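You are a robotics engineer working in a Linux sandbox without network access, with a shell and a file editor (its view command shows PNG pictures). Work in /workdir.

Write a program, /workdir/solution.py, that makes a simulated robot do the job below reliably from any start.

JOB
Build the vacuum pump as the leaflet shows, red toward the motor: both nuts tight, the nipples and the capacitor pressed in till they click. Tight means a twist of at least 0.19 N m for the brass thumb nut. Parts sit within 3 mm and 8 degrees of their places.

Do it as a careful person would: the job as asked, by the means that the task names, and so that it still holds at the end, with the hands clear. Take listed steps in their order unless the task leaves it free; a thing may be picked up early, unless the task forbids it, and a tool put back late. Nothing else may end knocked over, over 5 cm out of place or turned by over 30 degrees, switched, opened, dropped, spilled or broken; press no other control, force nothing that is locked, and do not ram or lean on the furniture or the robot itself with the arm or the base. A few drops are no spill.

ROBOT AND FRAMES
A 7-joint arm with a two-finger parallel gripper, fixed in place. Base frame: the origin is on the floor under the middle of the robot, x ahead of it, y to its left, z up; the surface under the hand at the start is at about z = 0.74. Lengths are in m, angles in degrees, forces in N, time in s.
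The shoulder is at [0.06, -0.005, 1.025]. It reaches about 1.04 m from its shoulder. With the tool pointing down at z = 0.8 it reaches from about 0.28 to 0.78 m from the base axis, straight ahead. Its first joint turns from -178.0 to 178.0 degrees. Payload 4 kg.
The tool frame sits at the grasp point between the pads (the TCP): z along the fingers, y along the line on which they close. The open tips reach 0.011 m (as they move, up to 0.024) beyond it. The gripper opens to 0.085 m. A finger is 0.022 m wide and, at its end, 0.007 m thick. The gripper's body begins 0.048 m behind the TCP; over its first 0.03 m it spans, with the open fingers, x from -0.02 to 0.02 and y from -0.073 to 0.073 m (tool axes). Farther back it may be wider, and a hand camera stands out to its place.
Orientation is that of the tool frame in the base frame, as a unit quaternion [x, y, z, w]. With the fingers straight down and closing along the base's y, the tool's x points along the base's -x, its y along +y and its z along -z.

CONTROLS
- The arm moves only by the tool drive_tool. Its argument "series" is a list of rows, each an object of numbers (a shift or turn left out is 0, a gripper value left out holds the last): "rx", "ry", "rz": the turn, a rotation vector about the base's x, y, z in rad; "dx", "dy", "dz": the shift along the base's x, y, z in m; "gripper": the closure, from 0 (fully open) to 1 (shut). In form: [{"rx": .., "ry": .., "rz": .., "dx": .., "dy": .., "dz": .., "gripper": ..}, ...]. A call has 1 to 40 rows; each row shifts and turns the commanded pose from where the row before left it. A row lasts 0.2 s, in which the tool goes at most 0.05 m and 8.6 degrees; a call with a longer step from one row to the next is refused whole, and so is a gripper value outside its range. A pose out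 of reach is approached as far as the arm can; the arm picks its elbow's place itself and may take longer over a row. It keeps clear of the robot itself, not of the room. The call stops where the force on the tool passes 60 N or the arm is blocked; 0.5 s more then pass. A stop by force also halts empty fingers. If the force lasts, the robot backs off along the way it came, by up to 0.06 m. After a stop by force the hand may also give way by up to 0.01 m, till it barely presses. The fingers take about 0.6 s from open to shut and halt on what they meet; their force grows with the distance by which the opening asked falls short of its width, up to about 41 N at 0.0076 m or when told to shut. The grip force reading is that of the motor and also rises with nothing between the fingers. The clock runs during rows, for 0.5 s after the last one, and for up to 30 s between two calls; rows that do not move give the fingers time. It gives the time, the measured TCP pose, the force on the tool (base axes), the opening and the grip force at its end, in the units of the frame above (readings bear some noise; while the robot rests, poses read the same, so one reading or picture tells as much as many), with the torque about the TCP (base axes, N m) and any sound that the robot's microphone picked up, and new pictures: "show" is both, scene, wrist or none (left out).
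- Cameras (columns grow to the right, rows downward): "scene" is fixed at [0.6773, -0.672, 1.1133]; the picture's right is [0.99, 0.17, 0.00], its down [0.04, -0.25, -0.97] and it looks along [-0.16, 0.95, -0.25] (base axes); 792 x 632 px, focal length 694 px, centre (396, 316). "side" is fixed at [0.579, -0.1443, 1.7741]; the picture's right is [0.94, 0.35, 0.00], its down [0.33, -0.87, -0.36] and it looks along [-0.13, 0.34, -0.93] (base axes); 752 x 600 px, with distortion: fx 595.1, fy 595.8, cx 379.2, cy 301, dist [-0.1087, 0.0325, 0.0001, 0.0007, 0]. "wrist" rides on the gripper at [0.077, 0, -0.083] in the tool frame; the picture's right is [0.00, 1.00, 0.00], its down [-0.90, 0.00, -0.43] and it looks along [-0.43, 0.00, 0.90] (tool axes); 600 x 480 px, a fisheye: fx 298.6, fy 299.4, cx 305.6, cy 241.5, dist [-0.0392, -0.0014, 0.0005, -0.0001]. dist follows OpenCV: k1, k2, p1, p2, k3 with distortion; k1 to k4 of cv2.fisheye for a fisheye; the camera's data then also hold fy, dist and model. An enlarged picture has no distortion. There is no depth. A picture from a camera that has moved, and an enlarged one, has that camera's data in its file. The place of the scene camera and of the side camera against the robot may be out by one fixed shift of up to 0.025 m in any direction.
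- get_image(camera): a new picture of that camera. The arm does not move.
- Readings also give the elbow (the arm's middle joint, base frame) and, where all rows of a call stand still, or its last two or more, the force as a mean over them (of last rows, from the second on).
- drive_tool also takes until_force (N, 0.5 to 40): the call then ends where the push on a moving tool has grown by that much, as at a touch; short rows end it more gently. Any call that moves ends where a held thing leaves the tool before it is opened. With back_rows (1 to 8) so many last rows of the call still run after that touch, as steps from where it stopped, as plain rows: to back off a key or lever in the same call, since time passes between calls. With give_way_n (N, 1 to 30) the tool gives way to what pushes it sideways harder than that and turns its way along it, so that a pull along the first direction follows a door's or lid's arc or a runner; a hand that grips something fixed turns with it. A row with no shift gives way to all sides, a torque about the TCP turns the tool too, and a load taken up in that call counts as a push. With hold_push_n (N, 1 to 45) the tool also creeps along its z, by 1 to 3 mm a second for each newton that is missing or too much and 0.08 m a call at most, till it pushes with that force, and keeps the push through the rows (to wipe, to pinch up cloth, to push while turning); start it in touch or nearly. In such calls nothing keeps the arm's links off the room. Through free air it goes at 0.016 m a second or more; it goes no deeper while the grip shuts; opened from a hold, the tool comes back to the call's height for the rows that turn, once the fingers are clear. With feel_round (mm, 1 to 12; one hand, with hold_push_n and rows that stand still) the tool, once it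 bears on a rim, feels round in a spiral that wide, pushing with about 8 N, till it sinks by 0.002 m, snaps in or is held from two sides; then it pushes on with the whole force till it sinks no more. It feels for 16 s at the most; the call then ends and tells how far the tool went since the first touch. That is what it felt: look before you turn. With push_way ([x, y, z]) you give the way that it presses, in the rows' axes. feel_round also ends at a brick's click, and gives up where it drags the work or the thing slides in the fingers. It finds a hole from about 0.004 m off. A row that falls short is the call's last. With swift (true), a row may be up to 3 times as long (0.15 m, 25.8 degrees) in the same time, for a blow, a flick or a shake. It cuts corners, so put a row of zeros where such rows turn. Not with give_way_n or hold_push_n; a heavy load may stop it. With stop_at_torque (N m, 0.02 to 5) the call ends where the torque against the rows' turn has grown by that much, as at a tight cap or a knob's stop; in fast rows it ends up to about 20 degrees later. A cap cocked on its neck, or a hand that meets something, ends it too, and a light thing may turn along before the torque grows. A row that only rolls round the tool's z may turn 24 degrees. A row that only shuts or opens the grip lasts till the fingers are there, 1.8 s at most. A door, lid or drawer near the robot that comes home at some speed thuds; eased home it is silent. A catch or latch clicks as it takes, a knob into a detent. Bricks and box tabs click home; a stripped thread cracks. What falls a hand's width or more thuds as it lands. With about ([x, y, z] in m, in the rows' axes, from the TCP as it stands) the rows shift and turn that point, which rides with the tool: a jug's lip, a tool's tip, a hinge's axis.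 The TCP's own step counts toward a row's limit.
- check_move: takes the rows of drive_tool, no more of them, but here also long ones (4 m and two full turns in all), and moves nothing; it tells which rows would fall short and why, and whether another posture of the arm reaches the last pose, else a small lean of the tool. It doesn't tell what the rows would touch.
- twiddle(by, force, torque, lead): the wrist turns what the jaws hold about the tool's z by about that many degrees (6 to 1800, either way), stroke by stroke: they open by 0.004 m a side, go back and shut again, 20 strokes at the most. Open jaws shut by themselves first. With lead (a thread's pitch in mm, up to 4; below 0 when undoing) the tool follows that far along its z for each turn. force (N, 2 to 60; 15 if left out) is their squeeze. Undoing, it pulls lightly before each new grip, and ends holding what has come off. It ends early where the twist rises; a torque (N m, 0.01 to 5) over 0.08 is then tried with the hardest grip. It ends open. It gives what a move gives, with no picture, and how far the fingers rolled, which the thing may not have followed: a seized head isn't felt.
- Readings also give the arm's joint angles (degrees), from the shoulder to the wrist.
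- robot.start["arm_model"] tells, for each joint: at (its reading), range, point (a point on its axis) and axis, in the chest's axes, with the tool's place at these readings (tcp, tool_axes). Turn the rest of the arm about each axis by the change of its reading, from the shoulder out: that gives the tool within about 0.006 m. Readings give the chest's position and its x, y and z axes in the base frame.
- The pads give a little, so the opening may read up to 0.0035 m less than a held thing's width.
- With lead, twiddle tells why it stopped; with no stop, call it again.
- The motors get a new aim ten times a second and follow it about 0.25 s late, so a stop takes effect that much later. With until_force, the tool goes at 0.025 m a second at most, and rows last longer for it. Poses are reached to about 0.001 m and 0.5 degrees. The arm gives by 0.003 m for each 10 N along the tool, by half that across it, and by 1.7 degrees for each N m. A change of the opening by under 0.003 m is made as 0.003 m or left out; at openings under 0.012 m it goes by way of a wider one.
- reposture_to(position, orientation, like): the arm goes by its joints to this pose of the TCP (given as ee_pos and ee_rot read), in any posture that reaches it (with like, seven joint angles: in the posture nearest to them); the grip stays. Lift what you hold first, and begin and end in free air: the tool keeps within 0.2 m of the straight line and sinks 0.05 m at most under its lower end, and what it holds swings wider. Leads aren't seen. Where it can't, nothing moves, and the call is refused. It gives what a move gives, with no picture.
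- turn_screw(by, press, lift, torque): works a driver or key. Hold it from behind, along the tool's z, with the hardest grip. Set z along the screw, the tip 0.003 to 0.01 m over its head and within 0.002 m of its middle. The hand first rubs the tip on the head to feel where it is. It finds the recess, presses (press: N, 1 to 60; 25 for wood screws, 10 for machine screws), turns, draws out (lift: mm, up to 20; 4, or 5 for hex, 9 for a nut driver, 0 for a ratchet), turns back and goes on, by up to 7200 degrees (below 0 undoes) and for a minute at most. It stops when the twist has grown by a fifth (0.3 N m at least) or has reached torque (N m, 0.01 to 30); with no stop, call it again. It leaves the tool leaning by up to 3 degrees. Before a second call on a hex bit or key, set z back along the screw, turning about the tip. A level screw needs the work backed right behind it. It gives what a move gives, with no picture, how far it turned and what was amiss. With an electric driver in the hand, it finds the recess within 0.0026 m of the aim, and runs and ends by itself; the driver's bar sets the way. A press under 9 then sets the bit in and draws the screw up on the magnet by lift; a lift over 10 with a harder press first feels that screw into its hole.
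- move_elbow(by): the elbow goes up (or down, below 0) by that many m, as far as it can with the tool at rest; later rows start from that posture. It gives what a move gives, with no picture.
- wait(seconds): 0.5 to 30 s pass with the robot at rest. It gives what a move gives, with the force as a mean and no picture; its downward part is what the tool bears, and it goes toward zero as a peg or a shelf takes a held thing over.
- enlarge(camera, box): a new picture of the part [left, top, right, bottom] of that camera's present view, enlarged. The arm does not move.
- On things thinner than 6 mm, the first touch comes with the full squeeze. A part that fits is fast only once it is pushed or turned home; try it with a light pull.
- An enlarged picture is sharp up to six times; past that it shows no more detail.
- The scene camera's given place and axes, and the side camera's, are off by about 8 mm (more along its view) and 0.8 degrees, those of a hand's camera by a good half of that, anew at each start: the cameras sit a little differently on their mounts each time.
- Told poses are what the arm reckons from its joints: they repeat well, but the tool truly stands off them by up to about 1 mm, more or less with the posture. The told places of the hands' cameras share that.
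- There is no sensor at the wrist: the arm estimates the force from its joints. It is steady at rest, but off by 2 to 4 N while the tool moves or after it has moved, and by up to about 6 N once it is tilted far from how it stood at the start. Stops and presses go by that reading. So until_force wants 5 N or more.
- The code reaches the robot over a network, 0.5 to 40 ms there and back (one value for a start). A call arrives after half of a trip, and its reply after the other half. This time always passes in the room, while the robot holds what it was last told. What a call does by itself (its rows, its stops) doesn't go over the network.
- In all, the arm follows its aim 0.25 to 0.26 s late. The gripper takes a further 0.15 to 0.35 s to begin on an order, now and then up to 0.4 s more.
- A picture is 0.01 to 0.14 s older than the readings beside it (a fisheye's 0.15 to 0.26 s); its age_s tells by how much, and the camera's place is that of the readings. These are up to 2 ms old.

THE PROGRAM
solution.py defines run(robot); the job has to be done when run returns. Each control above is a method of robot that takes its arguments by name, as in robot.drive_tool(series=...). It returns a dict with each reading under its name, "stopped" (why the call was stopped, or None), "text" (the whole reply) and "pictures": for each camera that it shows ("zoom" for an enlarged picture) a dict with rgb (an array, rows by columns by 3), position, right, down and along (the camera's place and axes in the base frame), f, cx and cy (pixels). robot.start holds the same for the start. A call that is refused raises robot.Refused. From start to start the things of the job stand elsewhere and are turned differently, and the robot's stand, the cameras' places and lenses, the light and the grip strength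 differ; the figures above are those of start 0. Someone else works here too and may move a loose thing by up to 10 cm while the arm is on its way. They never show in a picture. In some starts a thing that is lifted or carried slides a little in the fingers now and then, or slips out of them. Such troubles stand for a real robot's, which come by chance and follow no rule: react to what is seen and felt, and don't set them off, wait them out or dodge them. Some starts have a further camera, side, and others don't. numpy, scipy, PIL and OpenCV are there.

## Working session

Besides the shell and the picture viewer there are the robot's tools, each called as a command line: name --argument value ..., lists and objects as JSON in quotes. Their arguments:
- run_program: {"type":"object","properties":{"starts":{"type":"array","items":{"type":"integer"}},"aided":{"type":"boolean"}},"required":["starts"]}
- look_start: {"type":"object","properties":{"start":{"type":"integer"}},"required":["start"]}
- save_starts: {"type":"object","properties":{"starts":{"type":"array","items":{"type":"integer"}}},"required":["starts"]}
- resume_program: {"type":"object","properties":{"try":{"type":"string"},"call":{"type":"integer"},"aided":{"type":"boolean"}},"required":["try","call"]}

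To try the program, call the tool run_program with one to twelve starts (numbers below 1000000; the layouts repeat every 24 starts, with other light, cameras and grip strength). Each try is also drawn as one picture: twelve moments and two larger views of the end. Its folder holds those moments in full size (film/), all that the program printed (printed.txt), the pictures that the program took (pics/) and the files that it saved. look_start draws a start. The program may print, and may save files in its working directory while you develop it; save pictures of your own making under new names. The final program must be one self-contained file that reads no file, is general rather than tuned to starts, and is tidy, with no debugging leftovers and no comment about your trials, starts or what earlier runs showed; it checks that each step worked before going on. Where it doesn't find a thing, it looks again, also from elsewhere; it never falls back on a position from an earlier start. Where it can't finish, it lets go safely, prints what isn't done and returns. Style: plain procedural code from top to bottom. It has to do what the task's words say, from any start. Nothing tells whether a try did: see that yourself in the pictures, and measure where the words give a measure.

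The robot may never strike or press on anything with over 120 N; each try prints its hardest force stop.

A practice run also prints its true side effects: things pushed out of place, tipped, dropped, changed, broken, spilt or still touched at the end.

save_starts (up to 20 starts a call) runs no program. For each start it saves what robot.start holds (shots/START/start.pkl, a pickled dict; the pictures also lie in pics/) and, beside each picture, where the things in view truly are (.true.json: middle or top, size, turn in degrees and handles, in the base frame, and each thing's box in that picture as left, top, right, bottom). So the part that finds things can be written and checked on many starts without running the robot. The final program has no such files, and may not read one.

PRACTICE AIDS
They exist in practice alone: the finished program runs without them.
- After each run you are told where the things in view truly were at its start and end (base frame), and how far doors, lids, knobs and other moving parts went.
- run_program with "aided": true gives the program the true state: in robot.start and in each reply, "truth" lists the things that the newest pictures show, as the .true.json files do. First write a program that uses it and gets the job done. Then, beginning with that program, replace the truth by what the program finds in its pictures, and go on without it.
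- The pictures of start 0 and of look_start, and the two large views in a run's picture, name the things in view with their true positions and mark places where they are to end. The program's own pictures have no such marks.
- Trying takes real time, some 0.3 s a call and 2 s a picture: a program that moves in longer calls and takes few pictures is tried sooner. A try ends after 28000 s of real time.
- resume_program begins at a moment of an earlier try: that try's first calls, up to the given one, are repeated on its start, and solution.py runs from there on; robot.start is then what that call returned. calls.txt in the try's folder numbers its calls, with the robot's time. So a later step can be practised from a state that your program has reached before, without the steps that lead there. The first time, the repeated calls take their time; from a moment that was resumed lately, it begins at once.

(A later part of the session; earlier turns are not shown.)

```bash
cd /workdir && cmp solution.py dev/clean33.py && echo same && wc -l solution.py src/*.py && cat src/g_search.py
```

```text
same
  1912 solution.py
    82 src/a_head.py
   176 src/b_models.py
   332 src/c_fit.py
   145 src/d_arm.py
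   109 src/e_travel.py
   125 src/f_find.py
   404 src/g_search.py
   310 src/h_grip.py
   265 src/i_build.py
  3860 total
# ---------------------------------------------------------------- finding the loose parts

def model_of(name):
    return MODELS[PARTS[name][0]]


def middle_of(part):
    return apply(part["pose"], part["model"]["middle"])


def ground(job, point):
    """The height of the highest flat thing under a point: the table, the board, or a plate of the pump."""
    local = apply(inverse(job["pump"]), point)
    levels = [(shape, 0) for shape in (BASE_PLATE, BOARD, MODELS["body"]["shapes"][1])]
    levels += [(model_of(name)["shapes"][0], place[2]) for name, place in STEPS[:len(job["built"])]
               if not model_of(name)["round"]]
    tops = [foot + shape["profile"][-1, 1] for shape, foot in levels
            if core_distance(shape, local) < shape["profile"][-1, 0] + 1]
    return job["pump"][2, 3] + max([-10] + [top for top in tops if top < max(local[2], 11)])


def resting(model, place, yaw, tilt):
    """The pose of a part that rests at this tilt with its middle over a place."""
    pose = turn("z", yaw) @ turn("y", tilt) @ shift(*-model["middle"])
    return pose_of(place) @ raised(pose, -apply(pose, model_points(model))[:, 2].min())


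def turned(model, pose, spin):
    """The pose after a turn about the part's middle, in the part's axes."""
    return pose @ shift(*model["middle"]) @ spin @ shift(*-model["middle"])


def plan_view(job, view):
    """The picture as seen straight down from the same place, at 0.6 mm to the pixel on the board."""
    eye, height, size = view["camera"][:3, 3], job["pump"][2, 3] + 8, len(view["rgb"])
    camera = pose_of(eye) @ turn("z", heading(view["camera"][:3, 0])) @ turn("x", 180)
    corners = apply(inverse(camera), on_level(view, size * np.array([(0, 0), (1, 0), (0, 1), (1, 1)]), height))[:, :2]
    middle = apply(inverse(camera), on_level(view, (size / 2, size / 2), height))[:2]
    corners = np.clip(corners, middle - 200, middle + 200) / 0.6
    plan = {"camera": camera, "f": (eye[2] - height) / 0.6, "centre": -corners.min(axis=0), "grain": view["grain"],
            "height": height}
    places = on_level(plan, np.dstack(np.meshgrid(*map(np.arange, 6 * np.ceil(np.ptp(corners, axis=0) / 6)))), height)
    pixels = project(view, places)
    plan["rgb"], plan["tone"] = sample(view["rgb"], pixels), sample(view["tone"], pixels)
    plan["open"] = (((pixels > 0) & (pixels < size)).all(axis=2)
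                    & (core_distance(TABLE_TOP, apply(inverse(job["pump"]), places)) < 15)).astype(np.uint8)
    plan["unknown"] = plan["open"].copy()
    for finger in finger_boxes(view["gap"]):
        cover(plan, apply(view["tool"], box_points([finger], 100)))
    return plan


def plan_pixels(plan, points):
    return np.round(np.clip(project(plan, points), -9000, 9000)).astype(np.int32)


def cover(plan, points):
    """Takes the patch that the points span off the plan."""
    patch = cv2.convexHull(plan_pixels(plan, points))
    cv2.fillConvexPoly(plan["open"], patch, 0)
    cv2.fillConvexPoly(plan["unknown"], patch, 0)
    cv2.polylines(plan["unknown"], [patch], True, 0, 6)


def blank_out(plans, things):
    """Takes known things off the plans; of low and wide ones, on which a part may lie, only the edges."""
    for plan, (model, pose) in product(plans, things):
        for shape in model["shapes"]:
            frame = pose if shape["frame"] is None else pose @ shape["frame"]
            rings = [apply(frame, ring(shape, r + model["play"], z, 4)[0]) for r, z, _ in shape["profile"]]
            if shape["cut"] or (shape["core"].min() > 10 and rings[-1][:, 2].max() < TABLE + 45):
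                cv2.polylines(plan["unknown"], [plan_pixels(plan, points) for points in rings], True, 0, 6)
            else:
                cover(plan, np.vstack(rings))


def plans_of(job, views):
    plans = [plan_view(job, view) for view in views]
    blank_out(plans, obstacles(job))
    return plans


def likely_places(plan, model, colour, tilt):
    """Where the part's outline from above lies best on the plan, as (score, place, yaw)."""
    shrink = 2 if model["round"] else 3
    side = int(model["radius"] / 0.6)
    coloured = cv2.blur(colour_map(plan, colour).astype(np.float32), (side, side)) > 0.15
    gate = (plan["open"] & coloured)[::shrink, ::shrink]
    if not gate.any():
        return []
    left, top, width, height = cv2.boundingRect(gate)
    maps, pose = edge_maps(plan, shrink), resting(model, (0, 0, 0), 0, tilt)
    points, tangents, _ = outline(model, apply(inverse(pose), (0, 0, 400)))
    every = max(1, len(points) // 80)
    points, normals = apply(pose, points[::every]), np.cross(tangents[::every] @ pose[:3, :3].T, UP)
    yaws = range(0, 180, 5) if not model["round"] else range(0, 360, 10) if tilt % 180 else [0]
    spins = [(inverse(plan["camera"]) @ turn("z", yaw))[:2, :3].T for yaw in yaws]
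    scores = np.array([match(maps, points @ spin / 0.6 / shrink + (left, top), normals @ spin, (height, width))
                       for spin in spins])
    best = peaks(scores.max(axis=0) * gate[top:top + height, left:left + width], 4, model["radius"] / 0.6 / shrink)
    return [(score, on_level(plan, ((u + left) * shrink, (v + top) * shrink), plan["height"]),
             yaws[scores[:, v, u].argmax()]) for score, (u, v) in best if score > 0.2]


def things_near(job, model, pose):
    """The known things that may hide some of a part."""
    parts = [part for part in job["loose"]
             if np.linalg.norm(middle_of(part) - pose[:3, 3]) < part["model"]["radius"] + model["radius"] + 15]
    things = [(BENCH, raised(job["pump"], -1.5))]
    if np.linalg.norm(pose[:3, 3] - job["pump"][:3, 3]) < 170:
        parts += [part for part in job["built"] if not part["model"]["round"]]
        things += job["fixed"][:1]
    return things + [(part["model"], part["pose"]) for part in parts]


def sweep(views, model, poses, within, others):
    """Shifts poses with one middle to where the outline lies best on all the pictures. Gives (score, pose) pairs."""
    middle, cell = apply(poses[0], model["middle"]), max(0.6, model["radius"] / 40)
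    level = np.arange(-within, within, cell)
    shifts = np.stack(np.meshgrid(level, level, np.arange(-12, 22, 1.5)), -1).reshape(len(level), -1, 3)
    moves = [np.float32(project(view, middle + shifts) - project(view, middle)) for view in views]
    found = []
    for pose in poses:
        total = 0.03 * (shifts[..., 2] == 0)
        for view, moved in zip(views, moves):
            scores, shrink = shift_scores(view, model, pose, within + 14, cell, others)
            scores = scores + cv2.dilate(scores, np.ones((3, 3)))
            total += sample(scores, moved / shrink + len(scores) // 2) / (2 * len(views))
        found.append((total.max(), pose_of(shifts.reshape(-1, 3)[total.argmax()]) @ pose))
    return found


def likelihood(views, model, pose, others):
    """The edge support of a pose, lessened if the pictures show little of it; 0 if it lies inside another thing."""
    for other, place in others:
        if inside(other["shapes"], apply(inverse(place) @ pose, model_points(model)), 1.5).mean() > 0.1:
            return 0.0
    seen = sum(share_in_sight(view, model, pose, others) for view in views)
    return edge_support(views, model, pose, others) * min(1, seen / 1.3)


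def pin_down(job, views, name, pose, within):
    """Fits a part that lies near a pose. Gives the part with a score from 0 to 1."""
    model, tilts = model_of(name), PARTS[name][2]
    others = things_near(job, model, pose)
    corners = apply(raised(pose, 4), model_points(model)[::5])
    views = [view for view in views if in_sight(view, corners, others).mean() > 0.45]
    if not model["round"]:
        spins = [turn("x", roll) @ turn("y", pitch) for roll, pitch in [(0, 0), (-13, 0), (13, 0), (0, -9), (0, 9)]]
    elif abs(pose[2, 2]) > 0.8:
        spins = [np.eye(4)] + [turn("z", way) @ turn("x", 22) for way in range(0, 360, 90)]
    else:
        spins = [twist(np.r_[0, 0, 0, pose[2, :3] * np.radians(yaw)]) for yaw in range(0, 360, 12)]
    reaches = (2, 1.2, 0.8, 0.5) if model["round"] else (4, 3, 2, 1.2, 0.7)
    found = []
    for _, guess in best_of(sweep(views, model, [turned(model, pose, spin) for spin in spins], within, others), 2):
        free = fit(views, model, guess, (3, 3, 3, 8, 8, 8), reaches, others)
        tilt = min(tilts, key=lambda rest: abs(rest - angle(free[:3, 2], UP)))
        middle = apply(free, model["middle"])
        flat = resting(model, (*middle[:2], ground(job, middle)), heading(free[:3, 2 if tilt % 180 else 0]), tilt)
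        flat = fit(views, model, flat, (3, 3, 0.05, 0.01, 0.01, 8), reaches, others)
        found += [(likelihood(views, model, free, others), free), (1.08 * likelihood(views, model, flat, others), flat)]
    support, pose = best_of(found, 1)[0]
    if not model["round"]:
        # All plates have the same rim and stud holes; only their further shapes tell them apart.
        support *= min(1, edge_support(views, model, pose, others, first_shape=3) / 0.6)
    if any(np.linalg.norm(middle_of(part) - apply(pose, model["middle"])) < 8 for part in job["loose"] + job["built"]
           if part["model"]["round"] and model["round"]):
        support = 0.0
    if name == "head" and views and port_colours(views, pose) < 0:
        pose = pose @ turn("z", 180)
    if model is MODELS["valve"] and dot_on_top(views, pose) < 0:
        pose = turned(model, pose, turn("x", 180))
    return make_part(name, pose, support, views)


def make_part(name, pose, support, views):
    """A part as the pictures show it; its score counts its edges and its colour."""
    model = model_of(name)
    share = max([0] + [colour_share(view, apply(pose, model_points(model)), PARTS[name][1]) for view in views])
    part = {"name": name, "model": model, "pose": pose, "score": support * min(1, share / 0.4)}
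    part["views"] = views  # dev
    return part


def dot_on_top(views, pose):
    """Above 0 if the valve's dark dot is on the end that the pose has on top."""
    votes = 0
    for view, (height, sign) in product(views, [(15, 1), (0, -1)]):
        dot = apply(pose, ring(solid([(2, height)]), 2, height, 1)[0])
        if angle(sign * pose[:3, 2], view["camera"][:3, 3] - dot[0]) < 72:
            votes += sign * (colour_share(view, dot, "grey") - 0.2)
    return votes


def port_colours(views, pose):
    """Near 1 if the head's red port is on its -x side, near -1 if it is on the other."""
    ports = [apply(pose, ring(solid([(9, 21)], (x, 0)), 9, 21, 3)[0]) for x in (-PORT, PORT)]
    return np.mean([sign * (colour_share(view, port, "red") - colour_share(view, port, "blue"))
                    for view in views for sign, port in zip((1, -1), ports)])


def missing(job):
    """The names of the parts whose places are not known, the largest first."""
    names = [name for name, _ in STEPS]
    for part in job["loose"] + job["built"]:
        names.remove(part["name"])
    return sorted(names, key=lambda name: -model_of(name)["radius"])


def trust(job, name, point):
    """Less than 1 where a closer look has shown that the part is not."""
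    return 0.6 ** sum(name == other and np.linalg.norm(point[:2] - place[:2]) < 12
                      for other, place in job["false finds"])


def candidates(job, views, plans, name, tilts):
    """Fits a part to its likeliest places at each of the tilts. Gives (score, part) pairs."""
    model, tried, found = model_of(name), [], []
    for count, tilt in enumerate(tilts):
        guesses = [(score * trust(job, name, place), place, yaw) for plan in plans
                   for score, place, yaw in likely_places(plan, model, PARTS[name][1], tilt)]
        for _, place, yaw in best_of(guesses, 40):
            if len(tried) == 4 + 3 * count or any(score > 0.85 for score, _ in found):
                break
            if all(np.linalg.norm(place - other) > 9 for other in tried):
                tried.append(place)
                for rest in tilts:
                    part = pin_down(job, views, name, resting(model, (*place[:2], ground(job, place)), yaw, rest), 12)
                    found.append((part["score"] * trust(job, name, middle_of(part)), part))
    return found


def search(job, views, least=0.45):
    """Looks for the missing parts in the pictures and notes those that it finds, the plain cases first."""
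    plans = plans_of(job, views)
    for rests, enough in ((1, max(least, 0.6)), (None, least)):
        for name in missing(job):
            score, part = best_of(candidates(job, views, plans, name, PARTS[name][2][:rests]) + [(0, None)], 1)[0]
            if score > enough:
                job["loose"].append(part)
                blank_out(plans, [(part["model"], part["pose"])])


def all_turns(model):
    """Turns of a part, 18 degrees apart: any way up if it is round, else up to a steep lean."""
    yaws, steepest = ([0], 180) if model["round"] else (range(0, 180, 9), 54)
    return [turn("z", way) @ turn("y", tilt) @ turn("z", yaw) for tilt in range(0, steepest + 1, 18)
            for way in np.linspace(0, 360, int(19 * np.sin(np.radians(tilt))) + 1, endpoint=False) for yaw in yaws]


def unexplained(job, view, colour):
    """The view with only such edges as border on the colour and belong to no known thing."""
    unknown = cv2.dilate(colour_map(view, colour).astype(np.uint8), np.ones((9, 9), np.uint8))
    for model, pose in obstacles(job):
        points, tangents, _ = edges_in_view(view, model, pose)
        dashes = points[:, None] + tangents[:, None] * model["step"] * np.array([[-0.6], [0.6]])
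        cv2.polylines(unknown, list(plan_pixels(view, apply(pose, dashes))), False, 0, 5)
    return dict(view, unknown=unknown, maps={})


def best_place(views, model, pose):
    """Shifts a pose far and wide, and a little up and down, to where most of the pictures show its outline."""
    middle, maps, points = apply(pose, model["middle"]), [], []
    for view in views:
        scores, shrink = shift_scores(view, model, pose, 135, max(0.8, model["radius"] / 30), ())
        corner = project(view, middle) - len(scores) // 2 * shrink
        maps.append((view, cv2.dilate(scores, np.ones((3, 3))), corner, shrink))
        points += [on_level(view, corner + place * shrink, middle[2] + np.arange(-18, 19, 2)[:, None])
                   for _, place in peaks(scores, 3, 8)]
    points, eye = np.vstack(points), np.mean([view["camera"][:3, 3] for view in views], axis=0)
    scores = [sample(scores, (project(view, points[None]) - corner) / shrink)[0]
              for view, scores, corner, shrink in maps]
    total = np.sort(scores, axis=0)[-3:].mean(axis=0)
    best = points[total.argmax()]
    return total.max(), pose_of(best) @ tipping(middle - eye, best - eye) @ pose_of(-middle) @ pose


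def odd_candidates(job, views, name, near):
    """Fits a part that may lean on something or lie on the pump, round a point and about level with it."""
    model, tried, found = model_of(name), [], []
    views = [view for view in views if in_sight(view, near[None])[0]]
    sifted = [unexplained(job, view, PARTS[name][1]) for view in views]
    guesses = [best_place(sifted, model, pose_of(near) @ spin @ shift(*-model["middle"]))
               for spin in all_turns(model) if views]
    for _, pose in best_of(guesses, 400):
        middle = apply(pose, model["middle"])
        if len(tried) < 16 and sum(np.linalg.norm(middle - other) < 12 for other in tried) < 4:
            tried.append(middle)
            pose = fit(views, model, pose, (4, 4, 6, 12, 12, 12), (2.5, 2, 1.5, 1) if model["round"] else (5, 4, 3, 2))
            part = pin_down(job, views, name, pose, 4)
            found.append((part["score"] * trust(job, name, middle_of(part)), part))
    return found


def search_any_pose(job, views, name, points):
    """Looks for one part round each of the points, however it may lie, and notes it if it is found."""
    found = candidates(job, views, plans_of(job, views), name, PARTS[name][2])
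    found += [entry for point in points for entry in odd_candidates(job, views, name, point)]
    job["loose"] += [part for score, part in best_of(found, 1) if score > 0.45]
    for score, part in best_of(found, 1): log(" ONPUMP", score, six(inverse(job["pump"]) @ part["pose"]))  # dev


def known(job, name):
    return [part for part in job["loose"] if part["name"] == name]


def survey(job, wanted):
    """Looks over the whole table, each time from other places, with the fingers out of the way."""
    views, points, back = [], [], heading(job["pump"][:3, 1])
    aside, spin, least = [(0, 0, 0.45), (60, 30, 0.38), (-60, -30, 0.3)][job["surveys"] % 3]
    stations = np.linspace(-430, 360, 6) + aside
    for x in stations if apply(inverse(job["pump"]), job["tool"][:3, 3])[0] < -35 else stations[::-1]:
        point = apply(job["pump"], (x, -120, 0))
        if view_from(job, point, back + spin + 0.3 * wrap(heading(point - job["shoulder"]) - back), 25, (0, 0, 400)):
            open_to(job, 85)
            points += [apply(job["pump"], (x, y, 0)) for y in (-110, 105)]
            views += [look(job, point, 165) for point in points[-2:]]
    job["loose"], job["surveys"] = [], job["surveys"] + 1
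    search(job, views, least)
    if not known(job, wanted):
        search_any_pose(job, views, wanted, [point + 8 * UP for point in points])
    log(" SURVEY", missing(job), [round(part["score"], 2) for part in job["loose"]])  # dev


def look_twice(job, point, half, distance):
    """Pictures of a point from its left and its right, or else from where the pump does not hide it."""
    yaw, stations = heading(point - job["shoulder"]), []
    for pitch, side in product((25, 0, 45), (-1, 1)):
        place = np.array([side / 3, -0.2, 1]) * distance
        ray = np.outer(range(20, 150, 8), unit((hand_down(yaw, pitch) @ job["camera"])[:3, :3] @ -place))
        stations.append((min(8, clearance(built(job), pose_of(point), ray)), pitch, place))
    return [look(job, point, half) for _, pitch, place in best_of(stations, 2)
            if view_from(job, point, yaw, pitch, place)]


def look_closely(job, part):
    """The part as close pictures show it, in whichever way it rests. If two leave doubt, two more are taken."""
    name, model, middle = part["name"], part["model"], middle_of(part)
    views = look_twice(job, middle, model["radius"] + 20, 210)
    seen = pin_down(job, views, name, part["pose"], 10)
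    if seen["score"] < 0.8:
        found = candidates(job, views, plans_of(job, views), name, PARTS[name][2])
        seen = best_of(found + [(seen["score"], seen)], 1)[0][1]
    if seen["score"] < 0.65:
        seen = best_of(odd_candidates(job, views, name, middle) + [(seen["score"] + 0.05, seen)], 1)[0][1]
    log("   close", name, seen["score"], round(angle(seen["pose"][:3, 2], UP)))  # dev
    if 0.35 < seen["score"] < 0.7:
        middle, yaw = middle_of(seen), heading(middle - job["shoulder"])
        views += [look(job, middle, model["radius"] + 20) for pitch, place in [(0, (0, -30, 210)), (40, (0, -80, 210))]
                  if view_from(job, middle, yaw, pitch, place)]
        seen = pin_down(job, views, name, seen["pose"], 6)
        log("   closer", name, seen["score"], round(angle(seen["pose"][:3, 2], UP)))  # dev
    note("found", name, views, seen["pose"])  # dev
    return seen


def forget(job, part):
    job["loose"] = [other for other in job["loose"] if other is not part]


def look_round(job, point, lost=None):
    """Looks for the missing parts round a point, near the pump also from behind it; for a lost one, in any pose."""
    point, yaw = np.r_[point[:2], job["pump"][2, 3]], heading(point - job["shoulder"])
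    count = 4 if np.linalg.norm(point - job["pump"][:3, 3]) < 150 else 2
    views = [look(job, point, 150) for pitch, side in [(25, -1), (25, 1), (0, 1), (0, -1)][:count]
             if view_from(job, point, yaw, pitch, (110 * side, -70, 340))]
    search(job, views, 0.62 if lost else 0.45)
    if lost in missing(job):
        search_any_pose(job, views, lost, point + np.outer((12, 42, 72, 102)[:count], UP))
    log(" ROUND", missing(job))  # dev


def confirm(job, part, least):
    """Measures how a known part lies now. If it has gone, looks round for it and gives None."""
    forget(job, part)
    seen = look_closely(job, part)
    if seen["score"] > least:
        job["loose"].append(seen)
        return seen
    if seen["score"] < 0.56:
        job["false finds"].append((part["name"], middle_of(part)))
    if max(part["score"], seen["score"]) >= 0.56:
        look_round(job, middle_of(part))
    return None


def nearest(parts, point):
    return sorted(parts, key=lambda part: np.linalg.norm(middle_of(part) - point))


def locate(job, name):
    """Finds a loose part of this name."""
    for least in (0.65, 0.62, 0.6, 0.56):
        if not known(job, name):
            survey(job, name)
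        if not known(job, name):
            break
        part = confirm(job, nearest(known(job, name), job["tool"][:3, 3])[0], least)
        if part is not None:
            return part
    raise Setback("it is nowhere to be seen")
```

```bash
cd /workdir && cat /tmp/w/t8.py; cat dev/offline.py; ls; diff -r src src_v33 && echo src same
```

```text
exec(open('/workdir/dev/offline.py').read())
r='038_start240'; job=rebuild(r); V=job['V']; pickle.dump({k:v for k,v in job.items() if k in('pump','mount')},open('/tmp/w/j240.pkl','wb'))
n=known(job,'blue nipple')[0]; forget(job,n); p=known(job,'blue valve')[0]
print([rel(job,q) for _,q in best_of(candidates(job,V,plans_of(job,V),'blue nipple',(90,0)),8)])
print(rel(job,pin_down(job,V,'blue nipple',resting(n['model'],(*middle_of(p)[:2],job['pump'][2,3]),0,0),12)))
for s in (252,255,259,262,265,268,273,278,284,289,295,302,314,319,324,331,337): 
    v=pic(r,job,s); print(s,np.round(v['told'][:3,3]),end=';')
print([int(re.findall(r'(\d+)_zoom',f)[0]) for f in zooms(r)][:125])
exec(open('/workdir/dev/lib.py').read())
import re
np.set_printoptions(legacy='1.25',suppress=True)
def rel(job,p): return '%s %.2f t%d %s'%(p['name'],p['score'],angle(p['pose'][:3,2],UP),np.round(apply(inverse(job['pump']),middle_of(p)),1))
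def zooms(r): return sorted(glob.glob('/workdir/runs/%s/pics/*_zoom.png'%r),key=lambda f:int(re.findall(r'(\d+)_zoom',f)[0]))
def rebuild(r):
    global look,view_from
    Z=iter(zooms(r)); job={'fixed':[],'mount':np.eye(4),'loose':[],'built':[],'held':None,'false finds':[],'shoulder':np.array([60,-5,1025.]),'tool':np.eye(4),'camera':CAM0}
    look=lambda job,*a: load_raw(next(Z),job['mount']); N=[int(re.findall(r'(\d+)_zoom',f)[0]) for f in zooms(r)]; first=[k for k in range(20) if N[k+1]==N[k]+1][0]; left=iter(range(1,99))
    view_from=lambda *a: next(left)<first
    measure_bench(job); job['V']=[look(job) for _ in range(12)]; search(job,job['V']); return job
def pic(r,job,n,gap=85): return load_raw('/workdir/runs/%s/pics/%03d_zoom.png'%(r,n),job['mount'],gap=gap)
dev
pics
runs
shots
solution.py
src
src_v23
src_v26
src_v33
start0
src same
```

```bash
cd /workdir && cat src/a_head.py src/b_models.py
```

```text
"""Builds the vacuum pump of the leaflet.

Lengths are in mm and poses are 4 x 4 matrices in the base frame. Every part has a small solid
model whose edges are fitted to enlarged pictures of the hand camera: on the bench, in the
fingers, and again on the pump, to see that it sits.
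"""
from functools import lru_cache
from itertools import product

import cv2
import numpy as np
from scipy.optimize import least_squares
from scipy.spatial.transform import Rotation

UP = np.array([0.0, 0.0, 1.0])
TABLE = 740.0


class Setback(Exception):
    """A step did not work out; it may be tried again."""


# ---------------------------------------------------------------- poses

def unit(v):
    v = np.asarray(v, float)
    return v / np.maximum(np.linalg.norm(v, axis=-1, keepdims=True), 1e-9)


def pose_of(position=(0, 0, 0), axes=np.eye(3)):
    pose = np.eye(4)
    pose[:3, :3], pose[:3, 3] = axes, position
    return pose


def shift(x=0.0, y=0.0, z=0.0):
    return pose_of((x, y, z))


def turn(axis, degrees):
    return pose_of(axes=Rotation.from_euler(axis, degrees, degrees=True).as_matrix())


def twist(six):
    """The pose made of a shift and a rotation vector."""
    return pose_of(six[:3], Rotation.from_rotvec(six[3:]).as_matrix())


def inverse(pose):
    return pose_of(-pose[:3, 3] @ pose[:3, :3], pose[:3, :3].T)


def apply(pose, points):
    return np.asarray(points, float) @ pose[:3, :3].T + pose[:3, 3]


def rotation_between(start, end):
    return Rotation.from_matrix(end[:3, :3] @ start[:3, :3].T).as_rotvec()


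def tipping(start, end):
    """The least turn that takes one direction into another."""
    return twist(np.r_[0, 0, 0, unit(np.cross(start, end)) * np.radians(angle(start, end))])


def angle(a, b):
    return np.degrees(np.arccos(np.clip(unit(a) @ unit(b), -1, 1)))


def heading(v):
    return np.degrees(np.arctan2(v[1], v[0]))


def wrap(degrees):
    return (degrees + 180) % 360 - 180


def hand_down(yaw, pitch=0.0, roll=0.0):
    """The tool pointing down with its camera toward yaw; a positive pitch raises the camera."""
    return turn("z", yaw) @ turn("x", 180 + roll) @ turn("y", pitch)


# ---------------------------------------------------------------- the parts and the hand

def solid(profile, at=(0, 0), core=(0, 0), cut=False, frame=None):
    """A profile of (radius, height) swept round a point, or round a rectangle of half sizes core.

    A third number 0 marks a corner of the profile that pictures do not show as a line.
    """
    rows = np.array([(tuple(row) + (1,))[:3] for row in profile], float)
    rows[:, 1] += 1e-4 * np.arange(len(rows))
    return {"profile": rows, "at": np.array(at, float), "core": np.array(core, float), "cut": cut, "frame": frame}


def hole(profile, at=(0, 0)):
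    return solid(profile, at, cut=True)


def pair(make, profile, distance):
    return [make(profile, (x, 0)) for x in (-distance, distance)]


def plate(thickness, bore=3.5):
    return [solid([(12, 0), (12, thickness)], core=(37.9, 14.9))] + pair(hole, [(bore, 0, 0), (bore, thickness)], STUD)


def make_model(shapes, height, radius, step, play=0.25):
    """radius bounds the model, step spaces its edge points, and its true edges may be off by play."""
    return {"shapes": shapes, "height": height, "radius": radius, "step": step, "play": play,
            "middle": np.array([0, 0, height / 2]), "round": not shapes[0]["core"].any()}


# The pump's frame lies on the board under the bore, with x pointing away from the motor.
STUD, PORT, STUD_TOP, SOCKET = 39.0, 12.5, 118.0, (-83.1, 51.0)
BASE_PLATE = solid([(0.5, 6, 0), (0.5, 10)], (-35, 15), (88, 58))
MODELS = {
    "body": make_model([
        BASE_PLATE,
        solid([(12, 10, 0), (12, 55.9)], core=(37.9, 14.9)),
        hole([(17.75, 38), (17.75, 55.9)]),
        solid([(3.85, 38, 0), (3.85, 45.3), (2.6, 47)]),
        *pair(solid, [(2.7, 56, 0), (2.7, 103, 0), (3, 103, 0), (3, 116.5, 0), (2, STUD_TOP)], STUD),
        solid([(15, 10), (15, 24.2)], SOCKET),
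        hole([(13.15, 11, 0), (13.15, 24.2)], SOCKET),
        solid([(22, 50, 0), (22, 65.8), (22, 90), (22, 103.6), (22, 115, 0), (18, 120, 0)],
              frame=shift(z=33) @ turn("y", -90))], STUD_TOP, 110, 3),
    "piston": make_model([solid([(15.55, 0), (17, 1.6), (17, 6), (7, 6, 0), (7, 18)]),
                          hole([(5.5, 0), (4.5, 1.45), (4.5, 10, 0)])], 18, 19, 1.2),
    "diaphragm": make_model(plate(3) + [solid([(12, 3, 0), (12, 4.5), (7, 4.5, 0), (7, 13, 0), (6, 14)])], 14, 55, 2),
    "chamber plate": make_model(plate(11.8) + [hole([(18, 0), (18, 11.8)])], 12, 55, 2),
    "valve plate": make_model(plate(9.7)
                              + pair(hole, [(3, 0, 0), (3, 3.8), (8.2, 3.8, 0), (8.2, 9.7)], PORT), 10, 55, 2),
    "valve": make_model([solid([(6.4, 0, 0), (7.45, 1.2), (7.45, 13.7), (6.3, 15, 0), (2.9, 15.3)])], 15, 11, 0.7),
    "gasket": make_model(plate(2) + pair(hole, [(8.75, 0, 0), (8.75, 2)], PORT), 2, 55, 2),
    "head": make_model(plate(12, 4) + pair(solid, [(9.5, 12), (9.5, 21)], PORT)
                       + pair(hole, [(6.25, 10, 0), (6.25, 19.4), (7.5, 21)], PORT), 21, 55, 2),
    "collar": make_model([solid([(8.5, 0), (8.5, 9)]),
                          hole([(4.1, 0), (3.4, 1, 0), (3.4, 8, 0), (4.1, 9)])], 9, 10, 0.7),
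    "nut": make_model([solid([(8, 0), (8, 4, 0), (12.3, 4), (12.3, 14)]),
                       hole([(3.2, 0), (3.2, 14)])], 14, 14, 0.9, 0.4),
    "nipple": make_model([solid([(4.85, 0), (5.9, 1.3, 0), (5.9, 9, 0), (7.8, 9), (7.8, 20), (3.25, 20, 0),
                                 (3.25, 24, 0), (4.35, 24), (3.25, 28, 0), (4.35, 28), (3.1, 33)])], 33, 18, 0.8, 0.35),
    "capacitor": make_model([solid([(11.3, 0), (12.5, 1.3), (12.5, 36), (12.5, 38.9), (12.5, 43.9, 0), (11.4, 45),
                                    (9.4, 45)])], 45, 26, 1.2),
}

# The pump is screwed to a board with a label and two pairs of rails. The board lies on the table.
BOARD = solid([(0.5, -10, 0), (0.5, 0)], (-35, -20), (398, 163))
TABLE_TOP = solid([(0.5, -40, 0), (0.5, -10)], (-35, 60), (475, 285))
LABEL = solid([(0.5, -1, 0), (0.5, 0)], (-390, -172), (37, 9))
RAILS = [solid([(0.5, 0, 0), (0.5, 8)], (x, 66), (3.5, 21.5)) for x in (-378, -322, -248, -192)]
BENCH = make_model([BOARD, TABLE_TOP, LABEL] + RAILS, 0, 2000, 4)
LEAFLET = make_model([solid([(0.5, -3, 0), (0.5, 0)], (0, 149.6), (209.6, 149.6), frame=turn("x", 60))], 0, 400, 6, 2)

# For each part: its model, its colour, and the tilts at which it can rest, the usual one first.
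PARTS = {
    "piston": ("piston", "white", (0, 131, 180, 90)),
    "diaphragm": ("diaphragm", "red", (0,)),
    "chamber plate": ("chamber plate", "white", (0,)),
    "valve plate": ("valve plate", "white", (0,)),
    "red valve": ("valve", "red", (0, 90, 180)),
    "blue valve": ("valve", "blue", (0, 90, 180)),
    "gasket": ("gasket", "green", (0,)),
    "head": ("head", "black", (0,)),
    "collar": ("collar", "grey", (0, 90)),
    "nut": ("nut", "brass", (0, 90, 180)),
    "red nipple": ("nipple", "red", (90, 0)),
    "blue nipple": ("nipple", "blue", (90, 0)),
    "capacitor": ("capacitor", "yellow", (90, 0, 180)),
}

# Grips on an upright part: the width, the heights to which the fingertips may reach, and the directions of closing.
ANY_WAY, ACROSS, LENGTHWISE = range(0, 360, 15), (90, 270), (0, 180)
GRIPS = {
    "piston": [(14, (13, 14.5), ANY_WAY)],
    "diaphragm": [(14, (6, 8), ANY_WAY)],
    "chamber plate": [(54, (2.5, 4.5, 6.5), ACROSS)],
    "valve plate": [(54, (2, 3.5, 5), ACROSS)],
    "valve": [(15, (7.5, 10), ANY_WAY)],
    "gasket": [(54, (-2, -0.5, 0.6), ACROSS)],
    "head": [(54, (2.5, 4.5, 6.5), ACROSS), (44, (13.5,), LENGTHWISE)],
    "collar": [(17, (1.5, 4), ANY_WAY)],
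    "nut": [(24.5, (6, 8.5, 10.8), ANY_WAY)],
    "nipple": [(15.4, (11, 14), ANY_WAY)],
    "capacitor": [(25, (25,), ANY_WAY)],
}
# Grips on a round part that is not upright: the width, and where along its axis.
SIDE_GRIPS = {"piston": (34, 4), "valve": (15, 10), "collar": (17, 7), "nut": (24.5, 10), "nipple": (15.4, 17.5),
              "capacitor": (25, 26)}

# The leaflet's steps: each part with its place in the pump's frame.
STEPS = [("piston", (0, 0, 38)), ("diaphragm", (0, 0, 56)), ("chamber plate", (0, 0, 59)), ("valve plate", (0, 0, 71)),
         ("red valve", (-PORT, 0, 74.5)), ("blue valve", (PORT, 0, 74.5)), ("gasket", (0, 0, 81)), ("head", (0, 0, 83)),
         ("collar", (-STUD, 0, 96)), ("collar", (STUD, 0, 96)), ("nut", (-STUD, 0, 105)), ("nut", (STUD, 0, 105)),
         ("red nipple", (-PORT, 0, 96.5)), ("blue nipple", (PORT, 0, 96.5)), ("capacitor", (*SOCKET, 12))]

UPPER_ARM, FOREARM, WRIST = 420.8, 314.3, 309.5


def tip_reach(gap):
    """How far the fingertips stand beyond the TCP at this opening."""
    return np.sqrt(57.15 ** 2 - (gap / 2 - 6) ** 2) - 32.75


def box(xs, ys, zs):
    """A box along the tool's axes: the pose that takes tool points into it, and its half sizes."""
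    bounds = np.array([xs, ys, zs], float)
    return pose_of(-bounds.mean(axis=1)), np.abs(bounds[:, 1] - bounds[:, 0]) / 2


def link(start, end, half_width, half_thickness):
    """A box between two points (y, z) of the tool's middle plane."""
    way, middle = np.subtract(end, start), np.add(end, start) / 2
    return (inverse(shift(0, *middle) @ turn("x", heading(way))),
            np.array([half_width, np.linalg.norm(way) / 2 + half_thickness, half_thickness]))


def finger_boxes(gap):
    tip, boxes = tip_reach(gap), []
    for side in (-1, 1):
        y = gap / 2
        boxes += [box((-11, 11), (side * y, side * (y + 7)), (tip - 38, tip)),
                  box((-9, 9), (side * (y + 6), side * (y + 14.5)), (tip - 44, tip - 6.5)),
                  link((side * (y + 7), tip - 45), (side * (y + 25), tip - 52), 14, 7),
                  link((side * (y + 7), tip - 45), (side * 12.7, -77), 19.5, 6),
                  link((side * (y + 25), tip - 52), (side * (62 + 0.07 * gap), -80), 14, 8)]
    return boxes


HAND_BOXES = [box((-20, 20), (-38, 38), (-85, -64)), box((-37, 37), (-37, 37), (-340, -85)),
              box((-60, -37), (-15, 15), (-115, -75)), box((37, 101), (-15, 15), (-115, -78)),
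              box((37, 85), (-48, 48), (-160, -130))]


def box_points(boxes, spacing):
    points = []
    for frame, half in boxes:
        grid = np.stack(np.meshgrid(*[np.linspace(-1, 1, int(2 * h / spacing) + 2) for h in half]), -1).reshape(-1, 3)
        points.append(apply(inverse(frame), grid[np.abs(grid).max(axis=1) == 1] * half))
    return np.vstack(points)


@lru_cache(maxsize=64)
def hand_points(gap):
    """Points on the hand's surface in the tool frame, densest at the fingertips."""
    fingers = finger_boxes(gap)
    tips = box_points(fingers, 3.5)
    return np.vstack([tips[tips[:, 2] > tip_reach(gap) - 12], box_points(fingers, 10), box_points(HAND_BOXES, 18)])


def model_points(model):
    """Points along all corners of a part."""
    if "points" not in model:
        model["points"] = np.vstack([ring(shape, r, z, 3)[0] for shape in model["shapes"] if not shape["cut"]
                                     for r, z, _ in shape["profile"]])
    return model["points"]
```

```bash
cd /workdir && cat src/h_grip.py
```

```text
# ---------------------------------------------------------------- taking and turning parts

STEEPEST = 58


def gripping(anchor, closing, up, pitch, width):
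    """The tool pose whose pads close on an anchor, and reach just down to it, leaning by pitch."""
    frame = pose_of(anchor, np.c_[np.cross(closing, up), closing, up])
    aside = 9 * np.clip(pitch / 45, -1, 1)
    lift = (11 - abs(aside)) * abs(np.sin(np.radians(pitch)))
    return frame @ shift(z=lift) @ hand_down(0, pitch) @ shift(aside, 0, -tip_reach(width))


def holds_on(part):
    """Where the pads can bear on a part: a point between them, their reach below it, closing, up, width, cost."""
    kind, pose, height = PARTS[part["name"]][0], part["pose"], part["model"]["height"]
    axis, spokes = pose[:3, 2], {way: (pose @ turn("z", way))[:3, 0] for way in ANY_WAY}
    if axis[2] > 0.8 or not part["model"]["round"]:
        return [(apply(pose, (0, 0, lows[-1] + 2)), lows[-1] + 2 - low, spokes[way], axis, width, 8 * (low - lows[0]))
                for width, lows, ways in GRIPS[kind] for way, low in product(ways, lows)]
    (width, along), across = SIDE_GRIPS[kind], unit(np.cross(axis, UP))
    holds = [(apply(pose, (0, 0, along)), depth, closing, unit(UP - closing * closing[2]), width, 30 - 3 * depth)
             for closing in (spokes.values() if axis[2] < -0.9 else (across, -across)) for depth in (10, 6.8, 5, 3.5)]
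    if axis[2] >= -0.9 and kind != "piston":
        up = np.cross(across, axis)
        holds += [(middle_of(part) + 5 * up, depth, closing, up, height, 105 - 3 * depth)
                  for closing in (axis, -axis) for depth in (11.8, 9, 2)]
    return holds


def grip_choices(part):
    """All ways to grip a part, as (tool pose, width, cost)."""
    choices, is_round = [], part["model"]["round"]
    pitches = (0, -4, 4, -8, 8, -15, 15, -25, 25, -35, 35, -45, 45, -55, 55)
    for (point, depth, closing, up, width, cost), pitch in product(holds_on(part), pitches):
        centred, way = gripping(point - depth * up, closing, up, pitch, width), np.cross(closing, up)
        for aside in (0, -1, 1, -2, 2):
            tool = pose_of(aside * (4.5 if is_round else 11) * way) @ centred
            x, _, z = apply(inverse(tool), point)
            if (abs(x) < 9.5 and z < tip_reach(width) - 1.5) or aside == 0 or width == 54:
                choices.append((tool, width, cost + 20 * abs(aside)))
    return choices


def seen_from_hand(part, tool):
    """A part's pose in the tool frame. A collar is the same both ways up, and counts as upright as can be."""
    in_hand = inverse(tool) @ part["pose"]
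    return turned(part["model"], in_hand, turn("x", 180)) if part["name"] == "collar" and in_hand[2, 2] > 0 else in_hand


def next_rest(model, in_hand, leeway=0):
    """The tilt at which a part that is held like this is best put down; None if it can go straight in."""
    lean = angle(in_hand[:3, 2], -UP)
    aside = abs(apply(in_hand, model["middle"])[0])
    if model["round"] and lean < 10 + leeway and aside < 3.5 + leeway / 3:
        return None
    if not model["round"] and lean < 18 + leeway and abs(in_hand[1, 1]) > 0.9:
        return None
    if abs(in_hand[1, 2]) > 0.7:
        return 90
    if lean < STEEPEST + (25 if model["height"] < 1.1 * model["radius"] else 0):
        return max(0, lean - STEEPEST)
    return 90 if lean < 90 + STEEPEST else 180


def things_on_bench(job, without=None):
    return [thing for thing in obstacles(job, without) if thing[0] is not BENCH]


@lru_cache(maxsize=64)
def coming_in(width, gap):
    """The points that the hand passes while it comes in and closes."""
    return np.vstack([hand_points(width)] + [hand_points(gap) - back * UP for back in (0, 8, 18, 32)])


def room_to_grip(job, part, tool, width, gap):
    """How far the hand stays from other things while it comes in and closes; below 0 if it cannot."""
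    for points in (coming_in(width, gap)[::23], coming_in(width, gap)):
        room = clearance(things_on_bench(job, part), tool, points) - 1
        if room < 0 or clearance([job["fixed"][1]], tool, points) < 0.5:
            return -1
    return -1 if any(posture(job, pose) is None for pose in (tool, tool @ shift(z=-40), raised(tool, 40))) else room


def plan_grip(job, part):
    """The best grip as (tool pose, width, opening on the way in), or None."""
    choices = []
    for tool, width, cost in grip_choices(part):
        in_hand = seen_from_hand(part, tool)
        rest, lean = next_rest(part["model"], in_hand), angle(in_hand[:3, 2], -UP)
        slant = angle(tool[:3, 2], -UP)
        cost += 3 * lean if rest is None else 150 + 2 * rest + max(slant, abs(lean - rest))
        cost += abs(wrap(heading(tool[:3, 0]) - heading(tool[:3, 3] - job["shoulder"]))) / 15
        cost += 0 if part["model"]["round"] else 60 * abs(in_hand[1, 0])
        cost += 70 * sum(np.linalg.norm(tool[:3, 3] - other[:3, 3]) < 8 and abs(tool[:3, 1] @ other[:3, 1]) > 0.9
                         and angle(tool[:3, 2], other[:3, 2]) < 5 for other in job["failed grips"])
        choices += [(cost, tool, width, width + 12), (cost + 25, tool, width, width + 6)]
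    best, least = None, np.inf
    for cost, tool, width, gap in sorted(choices, key=lambda choice: choice[0]):
        if cost > least:
            break
        room = room_to_grip(job, part, tool, width, gap)
        cost += 6 * max(0, 4 - room) ** 2
        if room > 0 and cost < least:
            best, least = (tool, width, gap), cost
    return best


def lift_off(job, tool):
    """Lifts the part that was gripped at this pose. From near the table's edge it goes inward too, if there is room."""
    points, inner = carried_points(job), TABLE_TOP["core"] - 120
    place = apply(inverse(job["pump"]), tool[:3, 3])[:2] - TABLE_TOP["at"]
    way = job["pump"][:3, :2] @ (np.clip(place, -inner, inner) - place) + 28 * UP
    free = raised(tool, 7 + max(0, job["pump"][2, 3] - apply(tool, points)[:, 2].min()))
    room = min(clearance(obstacles(job), pose_of(share * way) @ free, points) for share in np.linspace(0.15, 1, 6))
    if room < 6 or posture(job, pose_of(way) @ free) is None:
        way = 28 * UP
    move(job, free, pose_of(way) @ free, step=12)


def take(job, part, tool, width, gap):
    """Grips a part and lifts it. A last look from just above it corrects the aim."""
    model, in_hand = part["model"], seen_from_hand(part, tool)
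    part["pose"] = tool @ in_hand
    open_to(job, gap)
    travel(job, tool @ shift(z=-40))
    view = look(job, middle_of(part), model["radius"] + 8)
    others = [thing for thing in things_near(job, model, part["pose"]) if thing[1] is not part["pose"]]
    guess = best_of(slide(view, model, part["pose"], 5, 0.3, others=others) + [(0, part["pose"])], 1)[0][1]
    pose = fit([view], model, guess, (2, 2, 0.05, 0.05, 0.05, 1), (1, 0.6, 0.4), others)
    score = make_part(part["name"], pose, edge_support([view], model, pose, others), [view])["score"]
    log("   hover", score, apply(pose, model["middle"]) - middle_of(part))  # dev
    note("hover", part["name"], [view], pose)  # dev
    if share_in_sight(view, model, part["pose"], others) < 0.3:
        pose = part["pose"]
    elif score < 0.5 * part["score"]:
        job["failed grips"].append(tool)
        raise Setback("it is no longer where it was")
    part["pose"], tool = pose, pose @ inverse(in_hand)
    move(job, tool @ shift(z=-30))
    short = feel_to(job, tool, 9, 5)
    if short > 2:
        short = feel_to(job, tool, 9)
    thin = part["name"] == "gasket"
    if thin and short < 3.5 and in_hand[2, 3] > tip_reach(width) - 1.5:
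        # Only the very tips can reach its edge, so they feel for the surface under it.
        open_to(job, width + 4)
        feel_to(job, job["aim"] @ shift(z=4.5), 8, 1.5)
    log("   at grip", six(inverse(tool) @ job["tool"]), job["force"])  # dev
    part["in_hand"] = inverse(job["tool"]) @ pose
    part["in_hand"][1, 3] = in_hand[1, 3]
    asked = width - (2.5 if thin else 9)
    if short < 3.5:
        open_to(job, asked)
    log("   gap", job["gap"], width)  # dev
    if not (width + asked) / 2 < job["gap"] < width + 2.5:
        job["failed grips"].append(tool)
        open_to(job, gap)
        move(job, tool @ shift(z=-40))
        raise Setback("the fingers did not get round it")
    forget(job, part)
    job["held"], part["width"], part["least gap"] = part, width, (job["gap"] + asked) / 2
    lift_off(job, tool)


def look_at_held(job, others=()):
    """Measures how the held part sits in the fingers, in which it may have slid. Gives the picture."""
    part = job["held"]
    model, pose = part["model"], job["tool"] @ part["in_hand"]
    view = look(job, apply(pose, model["middle"]), model["radius"] + 12)
    axes = job["tool"][:3, :3]
    steady = fit([view], model, pose, (0.5, 0.5, 0.02, 0.1, 0.1, 2), (1.2, 0.8, 0.5, 0.3), others, axes)
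    found = [(edge_support([view], model, steady, others) + 0.06, steady)]
    starts = product((0, -3, 3), (0, 3, 7), (0, -10, 10)) if found[0][0] < 0.7 else [(0, 0, 0)]
    frame = pose_of(apply(pose, model["middle"]), axes)
    for x, z, pitch in starts:
        slid = frame @ shift(x, 0, z) @ turn("y", pitch) @ inverse(frame) @ pose
        slid = fit([view], model, slid, (3, 0.5, 3, 2, 8, 3), (2.5, 1.5, 1, 0.6, 0.4, 0.3), others, axes)
        found.append((edge_support([view], model, slid, others), slid))
    for s, p in found[:2] + best_of(found[2:], 1): log("   held", s, six(inverse(frame) @ p @ inverse(pose) @ frame))  # dev
    part["score"], pose = best_of(found, 1)[0]
    if part["score"] > 0.4:
        part["in_hand"] = inverse(job["tool"]) @ pose
    note("held", part["name"], [view], pose)  # dev
    return view


def free_spots(job, part):
    """Places on the board with room for a part and the fingers, the handiest first."""
    things = things_on_bench(job)
    radius, spots = part["model"]["radius"], []
    for x, y in product(range(-380, 320, 20), range(-130, 100, 20)):
        spot = apply(job["pump"], (x, y, 0))
        rails = min(core_distance(rail, np.array([x, y])) for rail in RAILS)
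        edge = (BOARD["core"] - np.abs((x, y) - BOARD["at"])).min()
        room = min(clearance(things, pose_of(spot), np.array([[0, 0, 5]])), rails, edge)
        reach = np.linalg.norm((spot - job["shoulder"])[:2])
        way = np.linalg.norm(spot - job["tool"][:3, 3]) + np.hypot(x, y)
        if room > min(radius + 12, 49):
            spots.append((min(room, radius + 40) - max(0, abs(reach - 520) - 80) - way / 8, spot))
    return [spot for _, spot in best_of(spots, 25)]


def plan_put_down(job, part, tilt, spots):
    """The tool pose that puts the held part on one of the spots at this tilt, with room for a new grip; or None."""
    model, in_hand = part["model"], part["in_hand"]
    axis = (hand_down(0) @ in_hand)[:3, 2]
    hand = tipping(axis, (turn("z", heading(axis)) @ turn("y", tilt))[:3, 2]) @ hand_down(0)
    middle = apply(hand @ in_hand, model["middle"])
    lowest = min(apply(hand, carried_points(job))[:, 2].min(),
                 apply(hand, hand_points(part["width"]))[:, 2].min() - 0.8)
    hand = shift(-middle[0], -middle[1], -lowest) @ hand
    lying = dict(part, pose=hand @ in_hand)
    righting = [(inverse(hand) @ tool, width) for tool, width, cost in (grip_choices(lying) if tilt >= 90 else ())
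                if cost < 16 and (next_rest(model, seen_from_hand(lying, tool)) or 0) < tilt - 45]
    first = None
    for spot in spots:
        tools = [pose_of(spot) @ turn("z", yaw) @ hand for yaw in range(0, 360, 30)]
        for tool in sorted(tools, key=lambda tool: abs(wrap(heading(tool[:3, 0]) - heading(job["tool"][:3, 0])))):
            if (clearance(things_on_bench(job), tool @ in_hand, model_points(model)) > 12
                    and room_to_grip(job, part, tool, part["width"], part["width"] + 12) > 6):
                roomy = sum(room_to_grip(job, part, tool @ grip, width, width + 12) > 6 for grip, width in righting)
                if not righting or roomy > 2:
                    return tool
                first = tool if first is None else first
    return first


def let_go(job, wider=8):
    part, job["held"] = job["held"], None
    part["pose"] = job["tool"] @ part["in_hand"]
    open_to(job, part["width"] + wider)


def put_down(job):
    """Puts the held part on a free spot of the board, as near to upright as this grip allows."""
    part = job["held"]
    spots = free_spots(job, part)
    for measured in (False, True):
        tool = plan_put_down(job, part, next_rest(part["model"], part["in_hand"]) or 0, spots)
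        if tool is None:
            raise Setback("there is no room to put it down")
        travel(job, raised(tool, 25))
        if not measured:
            look_at_held(job)
    feel_to(job, raised(tool, -0.3), 8)
    log("   put down", six(inverse(job["pump"]) @ job["tool"] @ part["in_hand"]), job["force"])  # dev
    let_go(job, 12)
    job["loose"].append(part)
    move(job, job["aim"] @ shift(z=-40), step=15)


def drag_clear(job, part):
    """Drags a part into the open, with the shut fingertips on its top."""
    model, top = part["model"], middle_of(part)
    highest = apply(part["pose"], model_points(model))[:, 2].max()
    top[2] = highest if model["round"] else top[2] + model["height"] / 2
    away, drags = unit(top - apply(job["pump"], (*BASE_PLATE["at"], 0))), []
    for way, yaw in product(range(0, 360, 30), (0, -30, 30, -60, 60, 90)):
        pull = apply(turn("z", way), (35, 0, 0))
        tool = pose_of(top + tip_reach(0) * UP) @ hand_down(heading(top - job["shoulder"]) + yaw)
        if all(room_to_grip(job, part, pose_of(share * pull) @ tool, 0, 0) > 0 for share in (0, 0.5, 1)):
            room = clearance(things_on_bench(job, part), pose_of(top + 10 * UP), np.outer((0.5, 1), pull))
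            drags.append((room + 0.2 * pull @ away, tool, pull))
    if not drags:
        raise Setback("the fingers cannot get at it")
    _, tool, pull = best_of(drags, 1)[0]
    log(" MAKE DRAG", part["name"], pull @ job["pump"][:3, :3])  # dev
    open_to(job, 0)
    travel(job, raised(tool, highest - top[2] + 20))
    for force in (8, 8):
        feel_to(job, raised(tool, -8), force)
    move(job, pose_of(pull) @ job["aim"], step=3, hold_push_n=7)
    job["aim"], part["pose"] = job["tool"], pose_of(pull) @ part["pose"]
    rise(job, 30)
    open_to(job, 60)


def make_room(job, part):
    """Takes away a neighbour that keeps the fingers from a part, or else drags the part clear."""
    for other in nearest(job["loose"], middle_of(part))[1:5]:
        if clearance([(other["model"], other["pose"])], part["pose"], model_points(part["model"])) < 25:
            other = confirm(job, other, 0.56)
            grip = None if other is None else plan_grip(job, other)
            if other is None or plan_grip(job, part) is not None:
                return
            if grip is not None:
                log(" MAKE ROOM", other["name"])  # dev
                take(job, other, *grip)
                put_down(job)
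                return
    drag_clear(job, part)


def fetch(job, name):
    """Ends with a part of this name in the fingers, held so that it can go in."""
    for _ in range(6):
        part = locate(job, name)
        grip = plan_grip(job, part)
        if grip is None:
            make_room(job, part)
            continue
        log(" take", name, np.round(apply(inverse(job["pump"]), middle_of(part))), "tilt", round(angle(part["pose"][:3, 2], UP)), "slant", round(angle(grip[0][:3, 2], -UP)), grip[1:])  # dev
        take(job, part, *grip)
        if next_rest(part["model"], part["in_hand"]) is None:
            return part
        put_down(job)
    raise Setback("it could not be set upright")
```

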